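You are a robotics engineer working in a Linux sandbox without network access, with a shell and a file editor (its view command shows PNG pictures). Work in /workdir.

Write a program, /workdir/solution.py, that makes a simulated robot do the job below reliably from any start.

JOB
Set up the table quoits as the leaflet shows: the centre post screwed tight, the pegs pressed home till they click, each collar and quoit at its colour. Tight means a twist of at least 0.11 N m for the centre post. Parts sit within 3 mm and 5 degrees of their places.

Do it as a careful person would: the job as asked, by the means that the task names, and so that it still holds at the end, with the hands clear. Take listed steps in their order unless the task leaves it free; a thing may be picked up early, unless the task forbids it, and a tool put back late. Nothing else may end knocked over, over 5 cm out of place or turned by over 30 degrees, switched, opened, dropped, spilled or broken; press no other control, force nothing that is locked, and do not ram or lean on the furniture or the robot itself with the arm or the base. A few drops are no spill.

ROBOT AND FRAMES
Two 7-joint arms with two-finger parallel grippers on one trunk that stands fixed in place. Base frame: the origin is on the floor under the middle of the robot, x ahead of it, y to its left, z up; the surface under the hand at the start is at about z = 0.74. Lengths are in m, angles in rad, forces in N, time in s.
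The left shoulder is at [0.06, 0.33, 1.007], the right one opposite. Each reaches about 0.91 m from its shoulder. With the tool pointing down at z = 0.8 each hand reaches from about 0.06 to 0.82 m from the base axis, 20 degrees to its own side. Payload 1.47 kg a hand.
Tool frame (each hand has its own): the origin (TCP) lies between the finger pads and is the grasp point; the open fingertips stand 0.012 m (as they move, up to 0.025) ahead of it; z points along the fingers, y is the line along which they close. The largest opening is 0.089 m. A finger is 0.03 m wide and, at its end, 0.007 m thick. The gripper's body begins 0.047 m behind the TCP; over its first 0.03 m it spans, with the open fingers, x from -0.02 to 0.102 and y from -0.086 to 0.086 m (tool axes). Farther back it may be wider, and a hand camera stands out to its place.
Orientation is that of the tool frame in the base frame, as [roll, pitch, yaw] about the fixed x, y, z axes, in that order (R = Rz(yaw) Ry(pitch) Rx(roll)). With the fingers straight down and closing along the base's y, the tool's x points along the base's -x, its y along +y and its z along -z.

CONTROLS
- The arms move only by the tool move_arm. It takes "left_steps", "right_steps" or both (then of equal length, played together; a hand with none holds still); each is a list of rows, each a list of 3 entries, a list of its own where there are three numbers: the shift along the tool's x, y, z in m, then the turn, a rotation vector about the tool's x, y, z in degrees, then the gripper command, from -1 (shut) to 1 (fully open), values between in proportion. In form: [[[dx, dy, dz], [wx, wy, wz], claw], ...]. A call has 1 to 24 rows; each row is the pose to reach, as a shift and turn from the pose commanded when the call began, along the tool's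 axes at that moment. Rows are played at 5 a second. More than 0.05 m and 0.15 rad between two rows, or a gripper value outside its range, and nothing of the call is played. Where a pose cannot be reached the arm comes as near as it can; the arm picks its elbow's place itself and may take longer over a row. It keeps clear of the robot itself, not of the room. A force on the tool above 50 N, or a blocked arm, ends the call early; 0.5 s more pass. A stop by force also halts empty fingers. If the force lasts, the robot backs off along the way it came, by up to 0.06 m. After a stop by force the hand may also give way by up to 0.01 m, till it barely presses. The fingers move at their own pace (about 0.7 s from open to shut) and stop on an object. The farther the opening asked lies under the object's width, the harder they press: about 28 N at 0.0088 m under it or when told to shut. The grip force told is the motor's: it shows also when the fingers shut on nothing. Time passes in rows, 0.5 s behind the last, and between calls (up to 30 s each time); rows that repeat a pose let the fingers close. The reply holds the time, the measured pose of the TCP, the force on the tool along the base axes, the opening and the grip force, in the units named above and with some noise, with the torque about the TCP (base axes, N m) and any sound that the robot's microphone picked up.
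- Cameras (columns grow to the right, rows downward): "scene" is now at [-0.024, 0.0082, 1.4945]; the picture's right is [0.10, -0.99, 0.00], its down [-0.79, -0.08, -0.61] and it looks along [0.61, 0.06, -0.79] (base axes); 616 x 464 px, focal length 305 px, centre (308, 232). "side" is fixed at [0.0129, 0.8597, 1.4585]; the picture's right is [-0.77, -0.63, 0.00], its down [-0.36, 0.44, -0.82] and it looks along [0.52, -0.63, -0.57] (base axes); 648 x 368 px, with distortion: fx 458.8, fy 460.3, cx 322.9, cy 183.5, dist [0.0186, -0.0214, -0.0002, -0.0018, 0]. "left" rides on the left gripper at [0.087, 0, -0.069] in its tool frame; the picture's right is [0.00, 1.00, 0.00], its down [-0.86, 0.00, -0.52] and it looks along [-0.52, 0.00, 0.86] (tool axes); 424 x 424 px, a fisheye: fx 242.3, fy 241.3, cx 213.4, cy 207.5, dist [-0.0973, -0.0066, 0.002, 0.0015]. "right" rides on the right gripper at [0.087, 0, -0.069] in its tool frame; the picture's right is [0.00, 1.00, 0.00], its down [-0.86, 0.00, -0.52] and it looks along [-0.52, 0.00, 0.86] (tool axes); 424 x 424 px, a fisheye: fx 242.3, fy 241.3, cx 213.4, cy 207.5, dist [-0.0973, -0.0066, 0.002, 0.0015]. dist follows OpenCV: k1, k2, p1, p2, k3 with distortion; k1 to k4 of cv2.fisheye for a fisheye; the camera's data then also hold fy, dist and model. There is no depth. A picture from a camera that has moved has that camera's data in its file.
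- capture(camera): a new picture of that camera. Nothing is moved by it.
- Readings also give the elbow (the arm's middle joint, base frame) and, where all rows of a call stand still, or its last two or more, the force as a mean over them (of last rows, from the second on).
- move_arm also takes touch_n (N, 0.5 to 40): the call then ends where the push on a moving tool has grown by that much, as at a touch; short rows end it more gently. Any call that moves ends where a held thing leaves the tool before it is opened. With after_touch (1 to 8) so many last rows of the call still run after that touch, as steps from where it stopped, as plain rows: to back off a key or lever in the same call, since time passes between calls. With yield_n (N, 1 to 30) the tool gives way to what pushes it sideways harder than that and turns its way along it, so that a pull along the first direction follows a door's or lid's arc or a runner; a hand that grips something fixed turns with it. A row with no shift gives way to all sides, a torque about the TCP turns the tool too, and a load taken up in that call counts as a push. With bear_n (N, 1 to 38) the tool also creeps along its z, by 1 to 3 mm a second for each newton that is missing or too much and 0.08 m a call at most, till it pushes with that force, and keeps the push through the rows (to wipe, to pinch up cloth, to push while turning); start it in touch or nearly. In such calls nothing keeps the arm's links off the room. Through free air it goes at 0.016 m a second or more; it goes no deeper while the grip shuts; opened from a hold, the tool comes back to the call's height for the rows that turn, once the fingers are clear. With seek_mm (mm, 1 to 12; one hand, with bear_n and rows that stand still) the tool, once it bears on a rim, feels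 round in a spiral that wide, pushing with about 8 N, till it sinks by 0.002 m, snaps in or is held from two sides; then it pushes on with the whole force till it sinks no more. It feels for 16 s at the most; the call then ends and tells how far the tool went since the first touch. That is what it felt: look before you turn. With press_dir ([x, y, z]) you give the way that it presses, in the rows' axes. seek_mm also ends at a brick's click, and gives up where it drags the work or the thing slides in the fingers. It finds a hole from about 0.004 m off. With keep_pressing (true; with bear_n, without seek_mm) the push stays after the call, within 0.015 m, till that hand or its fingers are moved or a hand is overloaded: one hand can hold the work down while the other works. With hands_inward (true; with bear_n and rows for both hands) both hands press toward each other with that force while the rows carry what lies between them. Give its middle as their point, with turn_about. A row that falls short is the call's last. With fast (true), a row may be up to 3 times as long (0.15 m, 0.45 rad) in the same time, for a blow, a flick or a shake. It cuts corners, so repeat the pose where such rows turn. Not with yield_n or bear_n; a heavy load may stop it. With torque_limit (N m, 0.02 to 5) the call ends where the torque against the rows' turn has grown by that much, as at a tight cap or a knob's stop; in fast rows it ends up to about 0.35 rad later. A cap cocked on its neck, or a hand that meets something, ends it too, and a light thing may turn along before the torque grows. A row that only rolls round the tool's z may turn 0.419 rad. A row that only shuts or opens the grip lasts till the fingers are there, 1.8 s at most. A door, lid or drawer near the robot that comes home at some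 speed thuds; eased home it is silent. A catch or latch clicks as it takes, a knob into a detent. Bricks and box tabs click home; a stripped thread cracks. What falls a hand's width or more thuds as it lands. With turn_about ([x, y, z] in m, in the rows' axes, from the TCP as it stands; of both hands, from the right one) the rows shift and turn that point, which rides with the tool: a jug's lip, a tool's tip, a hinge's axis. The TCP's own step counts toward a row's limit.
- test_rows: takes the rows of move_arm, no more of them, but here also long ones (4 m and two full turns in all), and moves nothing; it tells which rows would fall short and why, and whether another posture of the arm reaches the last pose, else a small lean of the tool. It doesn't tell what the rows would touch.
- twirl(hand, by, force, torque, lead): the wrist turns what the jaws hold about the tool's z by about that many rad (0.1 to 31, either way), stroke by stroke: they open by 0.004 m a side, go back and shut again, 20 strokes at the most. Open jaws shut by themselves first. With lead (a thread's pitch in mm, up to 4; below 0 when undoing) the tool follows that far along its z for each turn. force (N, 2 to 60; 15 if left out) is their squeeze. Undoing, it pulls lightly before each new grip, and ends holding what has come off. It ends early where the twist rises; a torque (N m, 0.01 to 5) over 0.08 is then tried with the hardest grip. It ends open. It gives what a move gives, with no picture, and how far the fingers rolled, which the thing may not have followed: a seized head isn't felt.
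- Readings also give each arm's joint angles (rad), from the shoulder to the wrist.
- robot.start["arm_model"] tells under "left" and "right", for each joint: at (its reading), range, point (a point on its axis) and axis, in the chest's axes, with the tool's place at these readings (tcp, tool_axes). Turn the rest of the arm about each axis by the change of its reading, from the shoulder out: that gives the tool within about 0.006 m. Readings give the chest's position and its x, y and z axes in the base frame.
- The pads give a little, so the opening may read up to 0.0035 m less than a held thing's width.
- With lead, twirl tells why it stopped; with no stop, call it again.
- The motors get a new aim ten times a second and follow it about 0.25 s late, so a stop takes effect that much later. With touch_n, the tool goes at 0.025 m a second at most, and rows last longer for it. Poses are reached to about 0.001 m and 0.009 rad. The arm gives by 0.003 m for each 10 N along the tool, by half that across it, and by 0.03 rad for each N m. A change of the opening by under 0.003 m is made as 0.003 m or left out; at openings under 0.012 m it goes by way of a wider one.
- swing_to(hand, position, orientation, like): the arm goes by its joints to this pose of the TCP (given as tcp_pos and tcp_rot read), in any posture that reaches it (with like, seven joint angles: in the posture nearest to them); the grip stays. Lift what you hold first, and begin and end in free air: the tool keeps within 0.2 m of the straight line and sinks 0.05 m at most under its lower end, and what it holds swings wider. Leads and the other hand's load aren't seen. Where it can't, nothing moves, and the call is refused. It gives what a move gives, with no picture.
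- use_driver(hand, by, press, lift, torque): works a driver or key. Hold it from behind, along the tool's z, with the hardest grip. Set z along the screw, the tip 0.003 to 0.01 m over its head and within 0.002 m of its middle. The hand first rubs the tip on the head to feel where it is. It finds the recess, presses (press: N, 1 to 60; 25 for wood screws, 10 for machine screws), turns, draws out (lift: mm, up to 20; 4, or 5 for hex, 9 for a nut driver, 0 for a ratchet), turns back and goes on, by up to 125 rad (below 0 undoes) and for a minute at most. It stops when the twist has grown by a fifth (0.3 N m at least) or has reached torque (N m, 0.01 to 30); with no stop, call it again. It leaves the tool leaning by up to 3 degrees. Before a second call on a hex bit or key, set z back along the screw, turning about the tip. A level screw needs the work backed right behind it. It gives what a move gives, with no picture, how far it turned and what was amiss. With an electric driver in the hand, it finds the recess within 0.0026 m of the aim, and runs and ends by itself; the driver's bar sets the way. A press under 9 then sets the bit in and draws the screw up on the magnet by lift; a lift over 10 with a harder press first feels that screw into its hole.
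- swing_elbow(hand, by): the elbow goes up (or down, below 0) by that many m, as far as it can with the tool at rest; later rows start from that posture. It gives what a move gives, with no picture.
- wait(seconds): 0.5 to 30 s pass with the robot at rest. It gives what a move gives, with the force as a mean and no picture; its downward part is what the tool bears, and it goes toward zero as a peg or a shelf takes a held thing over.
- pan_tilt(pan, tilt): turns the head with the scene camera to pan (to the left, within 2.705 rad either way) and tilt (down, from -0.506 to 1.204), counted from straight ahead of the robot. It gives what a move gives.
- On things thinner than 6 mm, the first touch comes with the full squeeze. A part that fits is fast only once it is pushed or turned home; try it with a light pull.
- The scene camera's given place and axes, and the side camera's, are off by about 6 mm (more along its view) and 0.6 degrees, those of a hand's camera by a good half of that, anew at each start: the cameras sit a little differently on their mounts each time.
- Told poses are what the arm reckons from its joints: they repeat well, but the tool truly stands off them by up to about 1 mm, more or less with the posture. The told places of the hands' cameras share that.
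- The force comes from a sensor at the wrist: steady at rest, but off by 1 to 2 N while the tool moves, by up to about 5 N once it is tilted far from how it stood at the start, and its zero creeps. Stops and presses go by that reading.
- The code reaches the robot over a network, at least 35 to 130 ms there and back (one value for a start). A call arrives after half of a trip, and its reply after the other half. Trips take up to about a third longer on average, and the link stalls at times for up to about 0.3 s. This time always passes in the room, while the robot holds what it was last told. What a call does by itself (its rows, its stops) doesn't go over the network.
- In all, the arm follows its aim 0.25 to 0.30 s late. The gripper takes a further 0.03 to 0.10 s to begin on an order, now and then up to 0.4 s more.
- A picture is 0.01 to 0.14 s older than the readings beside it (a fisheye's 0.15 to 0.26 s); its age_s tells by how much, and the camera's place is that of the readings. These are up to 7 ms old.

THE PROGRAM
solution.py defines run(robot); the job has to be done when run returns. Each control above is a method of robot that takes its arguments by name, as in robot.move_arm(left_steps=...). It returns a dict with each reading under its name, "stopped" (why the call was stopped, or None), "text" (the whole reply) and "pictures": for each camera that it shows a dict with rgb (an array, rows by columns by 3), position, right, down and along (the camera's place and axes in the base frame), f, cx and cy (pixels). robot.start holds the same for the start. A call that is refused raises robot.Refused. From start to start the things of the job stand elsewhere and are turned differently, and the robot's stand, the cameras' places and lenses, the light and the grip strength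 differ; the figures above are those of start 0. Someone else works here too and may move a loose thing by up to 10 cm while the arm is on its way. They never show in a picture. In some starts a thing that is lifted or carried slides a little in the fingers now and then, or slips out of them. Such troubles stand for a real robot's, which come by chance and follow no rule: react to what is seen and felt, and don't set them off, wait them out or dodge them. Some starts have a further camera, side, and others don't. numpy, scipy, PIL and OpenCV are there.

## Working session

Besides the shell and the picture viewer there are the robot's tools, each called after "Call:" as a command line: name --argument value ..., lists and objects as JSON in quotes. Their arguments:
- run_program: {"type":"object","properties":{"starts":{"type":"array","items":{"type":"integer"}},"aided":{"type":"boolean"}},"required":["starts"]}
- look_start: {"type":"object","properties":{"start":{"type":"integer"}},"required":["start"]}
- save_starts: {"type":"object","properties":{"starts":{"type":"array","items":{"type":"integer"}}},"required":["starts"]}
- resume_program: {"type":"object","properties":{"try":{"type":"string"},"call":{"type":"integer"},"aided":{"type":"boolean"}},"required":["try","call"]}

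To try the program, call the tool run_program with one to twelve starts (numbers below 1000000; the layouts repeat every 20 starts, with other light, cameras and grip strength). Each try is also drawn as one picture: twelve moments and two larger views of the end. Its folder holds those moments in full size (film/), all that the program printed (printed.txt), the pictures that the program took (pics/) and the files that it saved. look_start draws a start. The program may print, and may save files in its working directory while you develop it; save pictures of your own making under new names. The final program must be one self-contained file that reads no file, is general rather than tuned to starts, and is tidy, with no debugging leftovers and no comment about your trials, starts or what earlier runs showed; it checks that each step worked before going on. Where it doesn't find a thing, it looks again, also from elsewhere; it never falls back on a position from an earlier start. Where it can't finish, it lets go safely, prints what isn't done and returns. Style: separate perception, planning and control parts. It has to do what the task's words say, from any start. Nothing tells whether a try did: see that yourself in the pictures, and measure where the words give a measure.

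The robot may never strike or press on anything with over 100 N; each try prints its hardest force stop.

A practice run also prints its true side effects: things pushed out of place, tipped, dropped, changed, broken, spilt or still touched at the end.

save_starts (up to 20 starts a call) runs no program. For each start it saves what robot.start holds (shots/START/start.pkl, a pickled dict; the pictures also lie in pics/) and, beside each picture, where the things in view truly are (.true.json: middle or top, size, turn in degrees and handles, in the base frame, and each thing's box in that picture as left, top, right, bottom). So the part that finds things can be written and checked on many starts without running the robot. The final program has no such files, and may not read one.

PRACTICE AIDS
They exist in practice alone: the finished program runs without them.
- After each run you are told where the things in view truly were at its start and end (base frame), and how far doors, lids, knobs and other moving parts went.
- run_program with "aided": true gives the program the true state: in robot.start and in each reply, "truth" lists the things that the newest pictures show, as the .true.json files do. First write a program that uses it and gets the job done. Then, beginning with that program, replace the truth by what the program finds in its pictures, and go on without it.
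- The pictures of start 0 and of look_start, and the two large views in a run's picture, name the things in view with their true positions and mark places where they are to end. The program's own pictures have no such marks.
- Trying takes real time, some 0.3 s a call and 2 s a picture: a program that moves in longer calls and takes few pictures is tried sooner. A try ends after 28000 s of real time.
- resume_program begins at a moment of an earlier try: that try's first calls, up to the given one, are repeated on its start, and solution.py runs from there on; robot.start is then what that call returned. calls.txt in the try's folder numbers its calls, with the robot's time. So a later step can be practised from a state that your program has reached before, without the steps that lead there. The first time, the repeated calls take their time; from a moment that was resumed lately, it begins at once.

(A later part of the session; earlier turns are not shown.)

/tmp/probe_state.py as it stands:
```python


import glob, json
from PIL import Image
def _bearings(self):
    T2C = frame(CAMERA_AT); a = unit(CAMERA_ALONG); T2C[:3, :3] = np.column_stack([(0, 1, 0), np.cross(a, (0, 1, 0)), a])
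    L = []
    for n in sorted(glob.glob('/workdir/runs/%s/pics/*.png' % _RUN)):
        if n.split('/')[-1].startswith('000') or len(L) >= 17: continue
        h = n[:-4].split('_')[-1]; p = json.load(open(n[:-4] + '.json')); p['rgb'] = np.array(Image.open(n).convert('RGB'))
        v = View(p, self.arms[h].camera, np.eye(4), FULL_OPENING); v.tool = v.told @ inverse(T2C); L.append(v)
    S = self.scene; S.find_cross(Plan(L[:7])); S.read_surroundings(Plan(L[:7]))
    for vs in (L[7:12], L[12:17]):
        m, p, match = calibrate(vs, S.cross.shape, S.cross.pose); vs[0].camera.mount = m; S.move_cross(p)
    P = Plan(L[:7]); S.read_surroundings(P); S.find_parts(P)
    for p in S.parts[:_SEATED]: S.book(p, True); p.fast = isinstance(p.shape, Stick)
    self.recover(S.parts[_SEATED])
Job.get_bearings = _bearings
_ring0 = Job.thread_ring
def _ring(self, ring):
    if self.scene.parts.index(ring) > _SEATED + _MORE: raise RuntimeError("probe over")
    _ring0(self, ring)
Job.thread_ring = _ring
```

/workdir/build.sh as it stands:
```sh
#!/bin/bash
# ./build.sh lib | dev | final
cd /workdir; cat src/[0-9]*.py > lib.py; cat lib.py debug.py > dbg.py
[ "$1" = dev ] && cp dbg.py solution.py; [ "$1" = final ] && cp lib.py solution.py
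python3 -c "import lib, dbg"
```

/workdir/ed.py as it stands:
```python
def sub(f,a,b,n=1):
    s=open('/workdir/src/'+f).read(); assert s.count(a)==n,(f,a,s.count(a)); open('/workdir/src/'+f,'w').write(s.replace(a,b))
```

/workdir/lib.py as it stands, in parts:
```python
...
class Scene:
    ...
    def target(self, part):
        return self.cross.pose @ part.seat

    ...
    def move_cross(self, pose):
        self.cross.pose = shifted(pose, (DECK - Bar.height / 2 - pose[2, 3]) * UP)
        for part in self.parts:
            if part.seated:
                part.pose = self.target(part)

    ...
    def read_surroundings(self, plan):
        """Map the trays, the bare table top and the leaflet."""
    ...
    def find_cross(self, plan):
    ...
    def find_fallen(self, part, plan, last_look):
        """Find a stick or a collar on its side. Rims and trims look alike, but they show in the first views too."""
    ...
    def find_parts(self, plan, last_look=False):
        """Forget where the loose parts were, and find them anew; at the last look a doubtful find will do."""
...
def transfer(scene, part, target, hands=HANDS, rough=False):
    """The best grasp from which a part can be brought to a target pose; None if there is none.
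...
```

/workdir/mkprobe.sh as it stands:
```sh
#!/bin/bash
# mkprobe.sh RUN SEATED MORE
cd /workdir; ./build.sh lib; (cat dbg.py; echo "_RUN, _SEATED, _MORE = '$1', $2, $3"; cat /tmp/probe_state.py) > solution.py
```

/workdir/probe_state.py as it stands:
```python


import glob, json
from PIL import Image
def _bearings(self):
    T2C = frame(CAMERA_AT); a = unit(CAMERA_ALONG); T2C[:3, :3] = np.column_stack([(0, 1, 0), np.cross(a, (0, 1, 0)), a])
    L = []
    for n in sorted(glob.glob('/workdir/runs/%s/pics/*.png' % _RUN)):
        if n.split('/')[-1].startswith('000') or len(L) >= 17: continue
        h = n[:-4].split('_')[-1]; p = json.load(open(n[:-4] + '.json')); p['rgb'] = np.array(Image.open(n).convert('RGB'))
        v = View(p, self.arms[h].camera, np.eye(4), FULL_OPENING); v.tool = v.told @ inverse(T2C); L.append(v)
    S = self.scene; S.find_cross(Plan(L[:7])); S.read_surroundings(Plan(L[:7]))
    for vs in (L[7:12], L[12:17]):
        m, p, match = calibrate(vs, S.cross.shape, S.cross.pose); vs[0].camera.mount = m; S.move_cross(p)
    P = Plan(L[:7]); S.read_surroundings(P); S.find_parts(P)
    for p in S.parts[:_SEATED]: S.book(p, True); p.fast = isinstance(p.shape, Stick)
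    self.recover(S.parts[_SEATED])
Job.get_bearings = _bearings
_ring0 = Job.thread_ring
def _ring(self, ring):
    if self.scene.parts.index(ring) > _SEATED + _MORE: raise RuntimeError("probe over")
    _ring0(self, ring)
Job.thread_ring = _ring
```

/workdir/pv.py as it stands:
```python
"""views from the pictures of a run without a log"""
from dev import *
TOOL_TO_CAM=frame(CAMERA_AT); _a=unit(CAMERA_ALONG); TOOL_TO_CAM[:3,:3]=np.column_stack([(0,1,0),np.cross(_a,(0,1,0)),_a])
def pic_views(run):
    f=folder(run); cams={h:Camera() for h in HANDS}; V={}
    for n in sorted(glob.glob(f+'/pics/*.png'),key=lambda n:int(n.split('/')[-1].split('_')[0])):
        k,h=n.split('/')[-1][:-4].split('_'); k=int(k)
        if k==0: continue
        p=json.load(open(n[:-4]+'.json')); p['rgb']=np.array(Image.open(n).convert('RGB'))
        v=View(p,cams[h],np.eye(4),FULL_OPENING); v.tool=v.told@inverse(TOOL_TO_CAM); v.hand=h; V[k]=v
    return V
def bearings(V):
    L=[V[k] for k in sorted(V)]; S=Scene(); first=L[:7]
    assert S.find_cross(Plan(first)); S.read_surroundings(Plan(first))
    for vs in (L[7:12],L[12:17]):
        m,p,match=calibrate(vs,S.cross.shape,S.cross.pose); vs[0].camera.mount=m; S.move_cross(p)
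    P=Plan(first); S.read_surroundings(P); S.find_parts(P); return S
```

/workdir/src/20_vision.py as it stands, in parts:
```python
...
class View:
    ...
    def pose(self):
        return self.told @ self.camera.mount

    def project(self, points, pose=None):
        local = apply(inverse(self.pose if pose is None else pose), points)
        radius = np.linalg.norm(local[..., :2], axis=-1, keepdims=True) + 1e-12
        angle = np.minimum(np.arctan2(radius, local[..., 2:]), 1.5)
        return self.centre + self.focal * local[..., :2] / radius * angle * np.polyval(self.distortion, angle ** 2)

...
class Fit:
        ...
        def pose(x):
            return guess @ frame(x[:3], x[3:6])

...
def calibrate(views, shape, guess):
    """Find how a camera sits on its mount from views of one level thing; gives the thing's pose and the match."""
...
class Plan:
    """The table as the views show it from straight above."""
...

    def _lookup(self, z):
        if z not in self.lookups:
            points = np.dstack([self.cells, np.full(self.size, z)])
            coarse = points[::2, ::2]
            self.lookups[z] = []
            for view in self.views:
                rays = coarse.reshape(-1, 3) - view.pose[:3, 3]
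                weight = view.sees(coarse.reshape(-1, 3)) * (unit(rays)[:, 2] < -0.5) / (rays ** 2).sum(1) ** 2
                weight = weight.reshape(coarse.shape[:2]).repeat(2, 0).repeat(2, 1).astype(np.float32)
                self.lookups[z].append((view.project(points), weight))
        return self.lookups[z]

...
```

```bash
cd /workdir; dmesg 2>&1 | tail -3; cat > /tmp/mem.py <<'EOF'
import sys; sys.path.insert(0,'/workdir')
import resource,time
def rss(): return resource.getrusage(resource.RUSAGE_SELF).ru_maxrss//1024
from pv import *
print('import',rss())
V=pic_views('058_148'); print(len(V),'views',rss()); t=time.time()
L=[V[k] for k in sorted(V)]; S=Scene(); first=L[:7]
assert S.find_cross(Plan(first)); print('cross',rss()); S.read_surroundings(Plan(first)); print('surr',rss())
for vs in (L[7:12],L[12:17]):
    m,p,match=calibrate(vs,S.cross.shape,S.cross.pose); vs[0].camera.mount=m; S.move_cross(p); print('cal',match,rss())
P=Plan(first); S.read_surroundings(P); print('surr',rss()); S.find_parts(P); print('parts',rss(),time.time()-t,[p.name for p in S.parts if p.pose is None])
g=transfer(S,S.post,S.target(S.post)); print(g and g.hand,rss())
EOF
python3 /tmp/mem.py; sed -n '/^class View/,/^class Edges/p' src/20_vision.py; sed -n '/    def lying/,$p' src/20_vision.py
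```

```text
bash: line 316: dmesg: command not found
import 81
17 views 164
cross 290
surr 290
cal 0.8658051689860835 290
cal 0.9348659003831418 290
surr 313
parts 429 19.49397373199463 []
left 429
class View:
    """A picture of a hand camera, with the hand's pose and opening at the time."""

    def __init__(self, picture, camera, tool, opening):
        self.camera, self.tool, self.opening = camera, tool, opening
        self.told = frame(picture["position"])
        axes = np.column_stack([picture["right"], picture["down"], picture["along"]])
        self.told[:3, :3] = Rotation.from_matrix(axes).as_matrix()
        self.focal = np.array([picture["f"], picture.get("fy", picture["f"])])
        self.centre = np.array([picture["cx"], picture["cy"]])
        self.distortion = np.r_[np.asarray(picture["dist"])[::-1], 1.0]
        self.rgb = camera.balance(np.asarray(picture["rgb"], np.float32))
        self.hsv = cv2.cvtColor(cv2.GaussianBlur(self.rgb, (0, 0), 0.7), cv2.COLOR_RGB2HSV)
        self.scores = {}

    @property
    def pose(self):
        return self.told @ self.camera.mount

    def project(self, points, pose=None):
        local = apply(inverse(self.pose if pose is None else pose), points)
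        radius = np.linalg.norm(local[..., :2], axis=-1, keepdims=True) + 1e-12
        angle = np.minimum(np.arctan2(radius, local[..., 2:]), 1.5)
        return self.centre + self.focal * local[..., :2] / radius * angle * np.polyval(self.distortion, angle ** 2)

    def sees(self, points, spheres=NO_SPHERES):
        """Which points are in the picture and hidden neither by the hand nor by the spheres."""
        pixels = self.project(points)
        seen = (np.linalg.norm(pixels - self.centre, axis=1) < 222) & (abs(pixels - 212) < 205).all(1)
        eye = self.pose[:3, 3]
        origin = apply(inverse(self.tool), eye)
        rays = (points - eye) @ self.tool[:3, :3] + 1e-12
        for low, high in hand_boxes(self.opening)[:13]:
            a, b = (low - 0.0012 - origin) / rays, (high + 0.0012 - origin) / rays
            enter, leave = np.minimum(a, b).max(1), np.maximum(a, b).min(1)
            seen &= ~((enter < leave) & (enter < 1) & (leave > 0))
        if len(spheres):
            centres = spheres[:, :3] - eye
            along = unit(points - eye) @ centres.T
            hit = (centres ** 2).sum(1) - along ** 2 < (spheres[:, 3] + 0.001) ** 2
            seen &= ~(hit & (along > 0) & (along < np.linalg.norm(points - eye, axis=1)[:, None] - 0.002)).any(1)
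        return seen

    def score(self, colour):
        """How much each pixel is of that colour, from 0 to about 1."""
        if colour not in self.scores:
            self.scores[colour] = self._score(colour).astype(np.float32)
        return self.scores[colour]

    def _score(self, colour):
        hue, saturation, value = np.moveaxis(self.hsv, 2, 0)
        if colour == "light":
            return np.log(value + 0.05)
        if colour == "grey":
            return ramp(saturation, 0.3, 0.18) * (1 - self.score("table"))
        if colour == "white":
            return self.score("grey") * ramp(value, 0.8, 1.2)
        if colour == "white edge":
            return 1.7 * self.score("grey") * np.clip(np.log(value / 0.35 + 1e-6), 0, 1.5)
        middle, full, none, pale, vivid = HUES[colour]
        score = ramp(abs((hue - middle + 180) % 360 - 180), none, full) * ramp(saturation, pale, vivid)
        if colour == "table":
            score = score * ramp(saturation, 0.42, 0.3) * ramp(value, 1.4, 1.25)
        elif colour == "yellow":
            # In shade yellow takes on the hue of wood, but grows more vivid.
            score = score * ramp(hue + 40 * saturation, 61, 66)
        elif "wood" in colour:
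            score = score * (1 - self.score("yellow") * ramp(saturation, 0.5, 0.62))
        return score * (ramp(value, 0.2, 0.35) if colour == "blue" else ramp(value, 0.08, 0.16))


def sample(image, pixels):
    pixels = pixels.astype(np.float32)
    return cv2.remap(image, pixels[..., 0], pixels[..., 1], cv2.INTER_LINEAR)


class Edges:
    def lying(self, shape, count=4, floor=TRAY, within=True, before=None):
        """Likely poses of a thing that lies flat, the best first; what an earlier plan shows too counts less."""
        z = floor + 0.009
        scores = {colour: self.score(colour, z) - (0.7 * before.score(colour, z) if before else 0)
                  for colour in {colour for colour, _, _ in shape.stencil}}
        radius = int(max(np.linalg.norm(points, axis=1).max() for _, _, points in shape.stencil) / self.cell) + 2
        best, best_yaw = np.full(self.size, -1.0), np.zeros(self.size)
        for yaw in shape.yaws:
            kernels = {colour: np.zeros((2 * radius + 1,) * 2, np.float32) for colour in scores}
            for colour, weight, points in shape.stencil:
                cells = np.round(points @ frame(turn=yaw * UP)[:2, :2].T / self.cell).astype(int) + radius
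                np.add.at(kernels[colour], tuple(cells.T), weight / len(points))
            total = sum(cv2.filter2D(scores[colour], -1, kernels[colour], borderType=cv2.BORDER_CONSTANT)
                        for colour in scores)
            best_yaw[total > best] = yaw
            best = np.maximum(best, total)
        best = cv2.GaussianBlur(best, (0, 0), 0.8) * within
        return [frame((*self.cells[cell], floor + shape.height / 2 - 0.002), best_yaw[cell] * UP)
                for cell in self.peaks(best, 0.2, count, 0.025)]

    def standing(self, within, count=10):
        """Likely places of upright sticks: wood at every height in every view, and none round the tip."""
        layers = [layer for z in (RACK + 0.02, RACK + 0.04, RACK + 0.056) for layer in self.layers("round wood", z)]
        seen = sum((weight > 0).astype(np.float32) for _, weight in layers)
        doubt = sum((1 - score) * (weight > 0) for score, weight in layers) / np.maximum(seen, 1)
        ring = cv2.circle(np.zeros((13, 13), np.float32), (6, 6), 6, 1)
        free = np.max([cv2.filter2D((1 - score) * (weight > 0), -1, ring / ring.sum()) * score
                       for score, weight in layers[-len(self.views):]], axis=0)
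        likely = cv2.GaussianBlur(np.exp(-8 * doubt) * free ** 2 * (seen >= 6), (0, 0), 1.0)
        return [self.cells[cell] for cell in self.peaks(likely * within, 0.05, count, 0.022)]

    def patches(self, mask, least_area, bridge=0.0):
        """The cells of each large patch of a mask, as points, with gaps up to bridge closed."""
        mask = cv2.morphologyEx(mask.astype(np.uint8), cv2.MORPH_OPEN, np.ones((5, 5), np.uint8))
        mask = cv2.morphologyEx(mask, cv2.MORPH_CLOSE, np.ones((int(bridge / self.cell) | 1,) * 2, np.uint8))
        count, labels, stats, _ = cv2.connectedComponentsWithStats(mask)
        order = sorted(range(1, count), key=lambda i: -stats[i, cv2.CC_STAT_AREA])
        return [self.cells[labels == i] for i in order if stats[i, cv2.CC_STAT_AREA] * self.cell ** 2 > least_area]
```

```bash
cd /workdir; cat >> /tmp/mem.py <<'EOF'
print(sum(p.pose[:3,3].sum() for p in S.parts))
P=Plan(L); S.find_parts(P); S.pegs[0].pose=None; S.find_fallen(S.pegs[0],P,True); print('wide',rss(),time.time()-t)
EOF
python3 /tmp/mem.py | tail -3; python3 - <<'EOF'
from ed import sub
sub('20_vision.py','''    def _lookup(self, z):
        if z not in self.lookups:
''','''    def _lookup(self, z):
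        """For each view: the pixel and the weight of every cell at that height. Only the latest three are kept."""
        if z not in self.lookups:
''')
sub('20_vision.py','''            self.lookups[z] = []
''','''            self.lookups = dict([*self.lookups.items()][-2:] + [(z, [])])
''')
sub('20_vision.py','self.lookups[z].append((view.project(points), weight))','self.lookups[z].append((view.project(points).astype(np.float32), weight))')
EOF
./build.sh lib; python3 /tmp/mem.py | tail -4
```

```text
left 426
24.856942437949705
wide 1056 55.56520676612854
parts 321 20.459920406341553 []
left 321
24.856942437949705
wide 487 54.87670278549194
```

```bash
cd /workdir; grep -h "^_RUN" runs/033_*/solution.py; sed -i 's#/tmp/probe_state.py#probe_state.py#' mkprobe.sh; eval $(grep -h "^_RUN" runs/033_start86/solution.py | sed -E "s/.*= '(.*)', ([0-9]+), ([0-9]+)/.\/mkprobe.sh \1 \2 \3/"); grep "^_RUN" solution.py
```

```text
_RUN, _SEATED, _MORE = '032_start86', 12, 0
_RUN, _SEATED, _MORE = '032_start86', 12, 0
```

Call:
resume_program --try "032_start86" --call 470 --aided true

```text
start 86: the program ran to its end; ended at 1035 s after 61 calls; force stops 0; side effects: none; picture: runs/059_start86/film.png
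truly, at the start (base frame, m): lower cross bar middle [0.605, 0.1, 0.757], turned -90.0 degrees; upper cross bar middle [0.475, 0.415, 0.758], turned -90.0 degrees; red collar middle [0.56, 0.361, 0.754], turned -90.0 degrees; red quoit middle [0.64, -0.392, 0.745], turned 91.0 degrees; blue collar middle [0.506, 0.595, 0.746], turned 39.0 degrees; blue quoit middle [0.495, -0.104, 0.753], turned 24.0 degrees; yellow collar middle [0.604, 0.307, 0.754], turned 150.0 degrees; yellow quoit middle [0.603, -0.231, 0.753], turned 3.0 degrees; green collar middle [0.56, 0.415, 0.754], turned -90.0 degrees; green quoit middle [0.404, -0.208, 0.75], turned -126.0 degrees; white collar middle [0.56, 0.469, 0.754], turned -90.0 degrees; white quoit middle [0.589, -0.102, 0.753], turned 37.0 degrees; centre post middle [0.645, 0.31, 0.79], turned -90.0 degrees; peg middle [0.645, 0.515, 0.788], turned -90.0 degrees; peg middle [0.645, 0.465, 0.788], turned -90.0 degrees; peg middle [0.645, 0.415, 0.788], turned -90.0 degrees
truly, at the end (base frame, m): lower cross bar middle [0.596, 0.105, 0.757], turned -94.0 degrees; upper cross bar middle [0.596, 0.105, 0.75], turned -4.0 degrees; red collar middle [0.602, 0.195, 0.767], turned -104.0 degrees; red quoit middle [0.64, -0.392, 0.745], turned 91.0 degrees; blue collar middle [0.59, 0.016, 0.767], turned -23.0 degrees; blue quoit middle [0.591, 0.015, 0.766], turned 31.0 degrees; yellow collar middle [0.506, 0.111, 0.766], turned 133.0 degrees; yellow quoit middle [0.603, -0.231, 0.753], turned 3.0 degrees; green collar middle [0.686, 0.1, 0.766], turned -164.0 degrees; green quoit middle [0.686, 0.101, 0.765], turned -114.0 degrees; white collar middle [0.595, 0.105, 0.766], turned -132.0 degrees; white quoit middle [0.589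, -0.102, 0.753], turned 37.0 degrees; centre post middle [0.596, 0.105, 0.802], turned -130.0 degrees; peg middle [0.506, 0.111, 0.785], turned -134.0 degrees; peg middle [0.602, 0.195, 0.785], turned -72.0 degrees; peg middle [0.685, 0.1, 0.785], turned -163.0 degrees
Stopped: probe over.
Not done: put on the yellow quoit; put on the red quoit; put on the white quoit.
calls 61 t 1034.7 cpu 34
```

```bash
cd /workdir; grep -n -E "DRAG|RELAY|FETCH|SETBACK|touch_n" runs/059_start86/trace.txt | cut -c1-150; ./build.sh final; cp solution.py old/final_060.py; rm -rf old/src_060; cp -r src old/src_060; awk 'length>120' solution.py | wc -l; grep -n -i -E "truth|debug|trial|probe|pickle|imwrite" solution.py; python3 - <<'EOF'
import ast,re
s=open('/workdir/solution.py').read(); t=ast.parse(s)
names=[n.name for n in ast.walk(t) if isinstance(n,(ast.FunctionDef,ast.ClassDef))]+[x.id for n in t.body if isinstance(n,ast.Assign) for g in n.targets for x in ast.walk(g) if isinstance(x,ast.Name)]
print('unused:',[n for n in set(names) if len(re.findall(r'\b%s\b'%n,s))<2])
EOF
```

```text
38:18 t934 RELAY green quoit
39:18 t934 DRAG green quoit
40:20 t949      . l {'touch_n': 3} [0.6406, 0.0476, 0.7662] F [-1.3, 0.2, 0.2] Tz 0.0 w 0.0 
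41:21 t952      . l {'touch_n': 12} [0.6722, 0.0159, 0.7664] F [-1.6, 0.2, 0.1] Tz -0.01 w 0.0 
56:38 t988 FETCH green quoit
62:46 t1011      . l {'touch_n': 4} [0.6682, 0.0192, 0.7623] F [-1.6, 0.2, 0.4] Tz -0.01 w 0.0708 
68:56 t1026      . l {'touch_n': 4} [0.6862, 0.1003, 0.7827] F [-2.1, 0.6, 2.2] Tz -0.01 w 0.0588 
0
unused: ['run']
```

Call:
run_program --starts '[164,165,166,167,168,169]'

```text
start 164: the program ran to its end; ended at 886 s after 500 calls; force stops 0; side effects: none; picture: runs/060_start164/film.png
truly, at the start (base frame, m): lower cross bar middle [0.605, 0.05, 0.757], turned -90.0 degrees; upper cross bar middle [0.437, 0.391, 0.756], turned -105.0 degrees; red collar middle [0.577, 0.307, 0.754], turned -97.0 degrees; red quoit middle [0.587, -0.358, 0.753], turned -46.0 degrees; blue collar middle [0.636, 0.573, 0.746], turned 79.0 degrees; blue quoit middle [0.515, -0.18, 0.753], turned -89.0 degrees; yellow collar middle [0.571, 0.254, 0.754], turned -97.0 degrees; yellow quoit middle [0.606, -0.264, 0.753], turned -89.0 degrees; green collar middle [0.583, 0.361, 0.754], turned -97.0 degrees; green quoit middle [0.43, -0.205, 0.751], turned 40.0 degrees; white collar middle [0.59, 0.415, 0.754], turned -97.0 degrees; white quoit middle [0.605, -0.179, 0.753], turned -89.0 degrees; centre post middle [0.655, 0.247, 0.79], turned -97.0 degrees; peg middle [0.68, 0.45, 0.788], turned -97.0 degrees; peg middle [0.674, 0.401, 0.788], turned -97.0 degrees; peg middle [0.668, 0.351, 0.788], turned -97.0 degrees
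truly, at the end (base frame, m): lower cross bar middle [0.601, 0.05, 0.757], turned -90.0 degrees; upper cross bar middle [0.602, 0.05, 0.75], turned 0.0 degrees; red collar middle [0.601, 0.14, 0.767], turned -116.0 degrees; red quoit middle [0.6, 0.14, 0.766], turned 83.0 degrees; blue collar middle [0.601, -0.04, 0.767], turned 29.0 degrees; blue quoit middle [0.603, -0.041, 0.766], turned -67.0 degrees; yellow collar middle [0.511, 0.05, 0.766], turned -66.0 degrees; yellow quoit middle [0.512, 0.05, 0.765], turned -89.0 degrees; green collar middle [0.691, 0.051, 0.766], turned 72.0 degrees; green quoit middle [0.691, 0.05, 0.765], turned -91.0 degrees; white collar middle [0.601, 0.05, 0.766], turned -131.0 degrees; white quoit middle [0.601, 0.05, 0.766], turned 31.0 degrees; centre post middle [0.601, 0.05, 0.802], turned -134.0 degrees; peg middle [0.601, 0.14, 0.785], turned -126.0 degrees; peg middle [0.511, 0.05, 0.785], turned -166.0 degrees; peg middle [0.691, 0.051, 0.785], turned 163.0 degrees
The table quoits are set up.

start 165: the program ran to its end; ended at 933 s after 529 calls; force stops 0; side effects: none; picture: runs/060_start165/film.png
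truly, at the start (base frame, m): lower cross bar middle [0.655, 0.1, 0.757], turned -90.0 degrees; upper cross bar middle [0.471, 0.402, 0.756], turned -93.0 degrees; red collar middle [0.651, 0.36, 0.754], turned -126.0 degrees; red quoit middle [0.671, -0.302, 0.753], turned -8.0 degrees; blue collar middle [0.592, 0.542, 0.754], turned -73.0 degrees; blue quoit middle [0.529, -0.139, 0.753], turned 105.0 degrees; yellow collar middle [0.637, 0.286, 0.754], turned 86.0 degrees; yellow quoit middle [0.649, -0.217, 0.753], turned -92.0 degrees; green collar middle [0.614, 0.415, 0.754], turned -90.0 degrees; green quoit middle [0.5, -0.248, 0.753], turned -40.0 degrees; white collar middle [0.614, 0.469, 0.754], turned -90.0 degrees; white quoit middle [0.677, -0.132, 0.753], turned 117.0 degrees; centre post middle [0.699, 0.309, 0.79], turned -90.0 degrees; peg middle [0.699, 0.514, 0.788], turned -90.0 degrees; peg middle [0.699, 0.464, 0.788], turned -90.0 degrees; peg middle [0.699, 0.414, 0.788], turned -90.0 degrees
truly, at the end (base frame, m): lower cross bar middle [0.653, 0.103, 0.757], turned -91.0 degrees; upper cross bar middle [0.653, 0.103, 0.75], turned -1.0 degrees; red collar middle [0.655, 0.193, 0.767], turned -136.0 degrees; red quoit middle [0.654, 0.193, 0.766], turned 110.0 degrees; blue collar middle [0.651, 0.013, 0.767], turned -124.0 degrees; blue quoit middle [0.652, 0.012, 0.766], turned 114.0 degrees; yellow collar middle [0.563, 0.104, 0.766], turned 65.0 degrees; yellow quoit middle [0.563, 0.104, 0.765], turned -63.0 degrees; green collar middle [0.743, 0.102, 0.766], turned 139.0 degrees; green quoit middle [0.743, 0.101, 0.765], turned -32.0 degrees; white collar middle [0.653, 0.104, 0.766], turned -132.0 degrees; white quoit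 middle [0.654, 0.104, 0.766], turned -124.0 degrees; centre post middle [0.653, 0.103, 0.802], turned -129.0 degrees; peg middle [0.655, 0.193, 0.785], turned -124.0 degrees; peg middle [0.563, 0.104, 0.785], turned -161.0 degrees; peg middle [0.743, 0.102, 0.786], turned 180.0 degrees
The table quoits are set up.

start 166: the program ran to its end; ended at 957 s after 536 calls; force stops 0; side effects: none; picture: runs/060_start166/film.png
truly, at the start (base frame, m): lower cross bar middle [0.605, 0.1, 0.757], turned -90.0 degrees; upper cross bar middle [0.475, 0.415, 0.758], turned -90.0 degrees; red collar middle [0.56, 0.361, 0.754], turned -90.0 degrees; red quoit middle [0.64, -0.392, 0.745], turned 91.0 degrees; blue collar middle [0.506, 0.595, 0.746], turned 39.0 degrees; blue quoit middle [0.495, -0.104, 0.753], turned 24.0 degrees; yellow collar middle [0.604, 0.307, 0.754], turned 150.0 degrees; yellow quoit middle [0.603, -0.231, 0.753], turned 3.0 degrees; green collar middle [0.56, 0.415, 0.754], turned -90.0 degrees; green quoit middle [0.404, -0.208, 0.75], turned -126.0 degrees; white collar middle [0.56, 0.469, 0.754], turned -90.0 degrees; white quoit middle [0.589, -0.102, 0.753], turned 37.0 degrees; centre post middle [0.645, 0.31, 0.79], turned -90.0 degrees; peg middle [0.645, 0.515, 0.788], turned -90.0 degrees; peg middle [0.645, 0.465, 0.788], turned -90.0 degrees; peg middle [0.645, 0.415, 0.788], turned -90.0 degrees
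truly, at the end (base frame, m): lower cross bar middle [0.609, 0.103, 0.757], turned -92.0 degrees; upper cross bar middle [0.608, 0.103, 0.75], turned -2.0 degrees; red collar middle [0.612, 0.193, 0.767], turned -101.0 degrees; red quoit middle [0.611, 0.192, 0.766], turned -136.0 degrees; blue collar middle [0.606, 0.014, 0.767], turned -22.0 degrees; blue quoit middle [0.606, 0.013, 0.766], turned 33.0 degrees; yellow collar middle [0.519, 0.106, 0.766], turned 135.0 degrees; yellow quoit middle [0.52, 0.105, 0.765], turned 43.0 degrees; green collar middle [0.699, 0.101, 0.766], turned 178.0 degrees; green quoit middle [0.7, 0.102, 0.765], turned -159.0 degrees; white collar middle [0.609, 0.104, 0.766], turned -137.0 degrees; white quoit middle [0.609, 0.103, 0.766], turned 163.0 degrees; centre post middle [0.609, 0.103, 0.802], turned -131.0 degrees; peg middle [0.612, 0.193, 0.785], turned -125.0 degrees; peg middle [0.519, 0.106, 0.785], turned -160.0 degrees; peg middle [0.699, 0.101, 0.785], turned -170.0 degrees
Setback while trying to put on the white collar: the white collar left the fingers.
The table quoits are set up.

start 167: the program ran to its end; ended at 960 s after 531 calls; force stops 0; side effects: none; picture: runs/060_start167/film.png
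truly, at the start (base frame, m): lower cross bar middle [0.605, 0.05, 0.757], turned -90.0 degrees; upper cross bar middle [0.438, 0.38, 0.758], turned -97.0 degrees; red collar middle [0.601, 0.312, 0.754], turned -20.0 degrees; red quoit middle [0.594, -0.389, 0.753], turned -160.0 degrees; blue collar middle [0.623, 0.572, 0.746], turned -174.0 degrees; blue quoit middle [0.487, -0.272, 0.753], turned 77.0 degrees; yellow collar middle [0.603, 0.247, 0.754], turned 158.0 degrees; yellow quoit middle [0.581, -0.294, 0.753], turned -93.0 degrees; green collar middle [0.573, 0.371, 0.754], turned 156.0 degrees; green quoit middle [0.456, -0.359, 0.753], turned 95.0 degrees; white collar middle [0.56, 0.419, 0.754], turned -90.0 degrees; white quoit middle [0.619, -0.216, 0.753], turned -30.0 degrees; centre post middle [0.645, 0.26, 0.79], turned -90.0 degrees; peg middle [0.645, 0.465, 0.788], turned -90.0 degrees; peg middle [0.645, 0.415, 0.788], turned -90.0 degrees; peg middle [0.645, 0.365, 0.788], turned -90.0 degrees
truly, at the end (base frame, m): lower cross bar middle [0.603, 0.048, 0.757], turned -93.0 degrees; upper cross bar middle [0.603, 0.048, 0.75], turned -3.0 degrees; red collar middle [0.608, 0.137, 0.767], turned -45.0 degrees; red quoit middle [0.606, 0.137, 0.766], turned -35.0 degrees; blue collar middle [0.598, -0.042, 0.767], turned 133.0 degrees; blue quoit middle [0.599, -0.042, 0.766], turned 94.0 degrees; yellow collar middle [0.513, 0.052, 0.766], turned 132.0 degrees; yellow quoit middle [0.514, 0.052, 0.765], turned -67.0 degrees; green collar middle [0.693, 0.043, 0.766], turned -135.0 degrees; green quoit middle [0.693, 0.042, 0.765], turned -123.0 degrees; white collar middle [0.603, 0.048, 0.766], turned -129.0 degrees; white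 quoit middle [0.604, 0.047, 0.766], turned 118.0 degrees; centre post middle [0.603, 0.048, 0.802], turned -132.0 degrees; peg middle [0.608, 0.137, 0.785], turned -124.0 degrees; peg middle [0.513, 0.052, 0.785], turned -171.0 degrees; peg middle [0.693, 0.043, 0.786], turned -162.0 degrees
The table quoits are set up.

start 168: the program ran to its end; ended at 929 s after 527 calls; force stops 0; side effects: none; picture: runs/060_start168/film.png
truly, at the start (base frame, m): lower cross bar middle [0.605, 0.1, 0.757], turned -90.0 degrees; upper cross bar middle [0.437, 0.508, 0.758], turned 103.0 degrees; red collar middle [0.537, 0.361, 0.754], turned -95.0 degrees; red quoit middle [0.536, -0.326, 0.753], turned 135.0 degrees; blue collar middle [0.632, 0.609, 0.746], turned -86.0 degrees; blue quoit middle [0.487, -0.121, 0.753], turned 142.0 degrees; yellow collar middle [0.502, 0.286, 0.754], turned -131.0 degrees; yellow quoit middle [0.603, -0.205, 0.753], turned -86.0 degrees; green collar middle [0.542, 0.415, 0.754], turned -95.0 degrees; green quoit middle [0.429, -0.248, 0.753], turned 76.0 degrees; white collar middle [0.546, 0.468, 0.754], turned -95.0 degrees; white quoit middle [0.575, -0.104, 0.753], turned 75.0 degrees; centre post middle [0.618, 0.303, 0.79], turned -95.0 degrees; peg middle [0.635, 0.507, 0.788], turned -95.0 degrees; peg middle [0.631, 0.457, 0.788], turned -95.0 degrees; peg middle [0.627, 0.407, 0.788], turned -95.0 degrees
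truly, at the end (base frame, m): lower cross bar middle [0.601, 0.102, 0.757], turned -91.0 degrees; upper cross bar middle [0.601, 0.102, 0.75], turned -1.0 degrees; red collar middle [0.603, 0.192, 0.767], turned -107.0 degrees; red quoit middle [0.604, 0.192, 0.766], turned -86.0 degrees; blue collar middle [0.599, 0.012, 0.767], turned -144.0 degrees; blue quoit middle [0.599, 0.012, 0.766], turned 160.0 degrees; yellow collar middle [0.51, 0.104, 0.766], turned -143.0 degrees; yellow quoit middle [0.511, 0.104, 0.765], turned -47.0 degrees; green collar middle [0.69, 0.1, 0.766], turned 84.0 degrees; green quoit middle [0.69, 0.1, 0.765], turned -5.0 degrees; white collar middle [0.601, 0.101, 0.766], turned -139.0 degrees; white quoit middle [0.601, 0.103, 0.766], turned 94.0 degrees; centre post middle [0.601, 0.102, 0.802], turned -135.0 degrees; peg middle [0.603, 0.192, 0.785], turned -127.0 degrees; peg middle [0.51, 0.104, 0.785], turned -175.0 degrees; peg middle [0.691, 0.1, 0.786], turned 144.0 degrees
Setback while trying to put on the red quoit: the red quoit is not where it was.
The table quoits are set up.

start 169: the program ran to its end; ended at 966 s after 560 calls; force stops 0; side effects: none; picture: runs/060_start169/film.png
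truly, at the start (base frame, m): lower cross bar middle [0.605, 0.05, 0.757], turned -90.0 degrees; upper cross bar middle [0.58, 0.581, 0.75], turned -2.0 degrees; red collar middle [0.602, 0.336, 0.754], turned 93.0 degrees; red quoit middle [0.633, -0.412, 0.751], turned 126.0 degrees; blue collar middle [0.501, 0.459, 0.754], turned -144.0 degrees; blue quoit middle [0.492, -0.166, 0.753], turned -179.0 degrees; yellow collar middle [0.574, 0.23, 0.754], turned 46.0 degrees; yellow quoit middle [0.611, -0.303, 0.753], turned 124.0 degrees; green collar middle [0.521, 0.358, 0.754], turned -153.0 degrees; green quoit middle [0.489, -0.256, 0.753], turned 17.0 degrees; white collar middle [0.585, 0.404, 0.754], turned -17.0 degrees; white quoit middle [0.622, -0.157, 0.753], turned -77.0 degrees; centre post middle [0.646, 0.253, 0.79], turned -87.0 degrees; peg middle [0.634, 0.457, 0.788], turned -87.0 degrees; peg middle [0.637, 0.408, 0.788], turned -87.0 degrees; peg middle [0.64, 0.358, 0.788], turned -87.0 degrees
truly, at the end (base frame, m): lower cross bar middle [0.601, 0.053, 0.757], turned -91.0 degrees; upper cross bar middle [0.601, 0.053, 0.75], turned -1.0 degrees; red collar middle [0.602, 0.143, 0.767], turned 72.0 degrees; red quoit middle [0.602, 0.143, 0.766], turned -155.0 degrees; blue collar middle [0.599, -0.036, 0.767], turned -54.0 degrees; blue quoit middle [0.6, -0.038, 0.766], turned -160.0 degrees; yellow collar middle [0.511, 0.054, 0.766], turned 26.0 degrees; yellow quoit middle [0.512, 0.055, 0.765], turned 163.0 degrees; green collar middle [0.69, 0.052, 0.766], turned 77.0 degrees; green quoit middle [0.691, 0.052, 0.765], turned 47.0 degrees; white collar middle [0.601, 0.053, 0.766], turned -58.0 degrees; white quoit middle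 [0.601, 0.053, 0.766], turned -78.0 degrees; centre post middle [0.601, 0.053, 0.802], turned -128.0 degrees; peg middle [0.602, 0.143, 0.786], turned -118.0 degrees; peg middle [0.511, 0.054, 0.785], turned -167.0 degrees; peg middle [0.69, 0.052, 0.785], turned -168.0 degrees
Setback while trying to put on the blue collar: the blue collar left the fingers.
Setback while trying to put on the blue collar: the blue collar left the fingers.
The table quoits are set up.
```

```bash
cd /workdir; cmp solution.py old/final_060.py && echo same
```

```text
same
```

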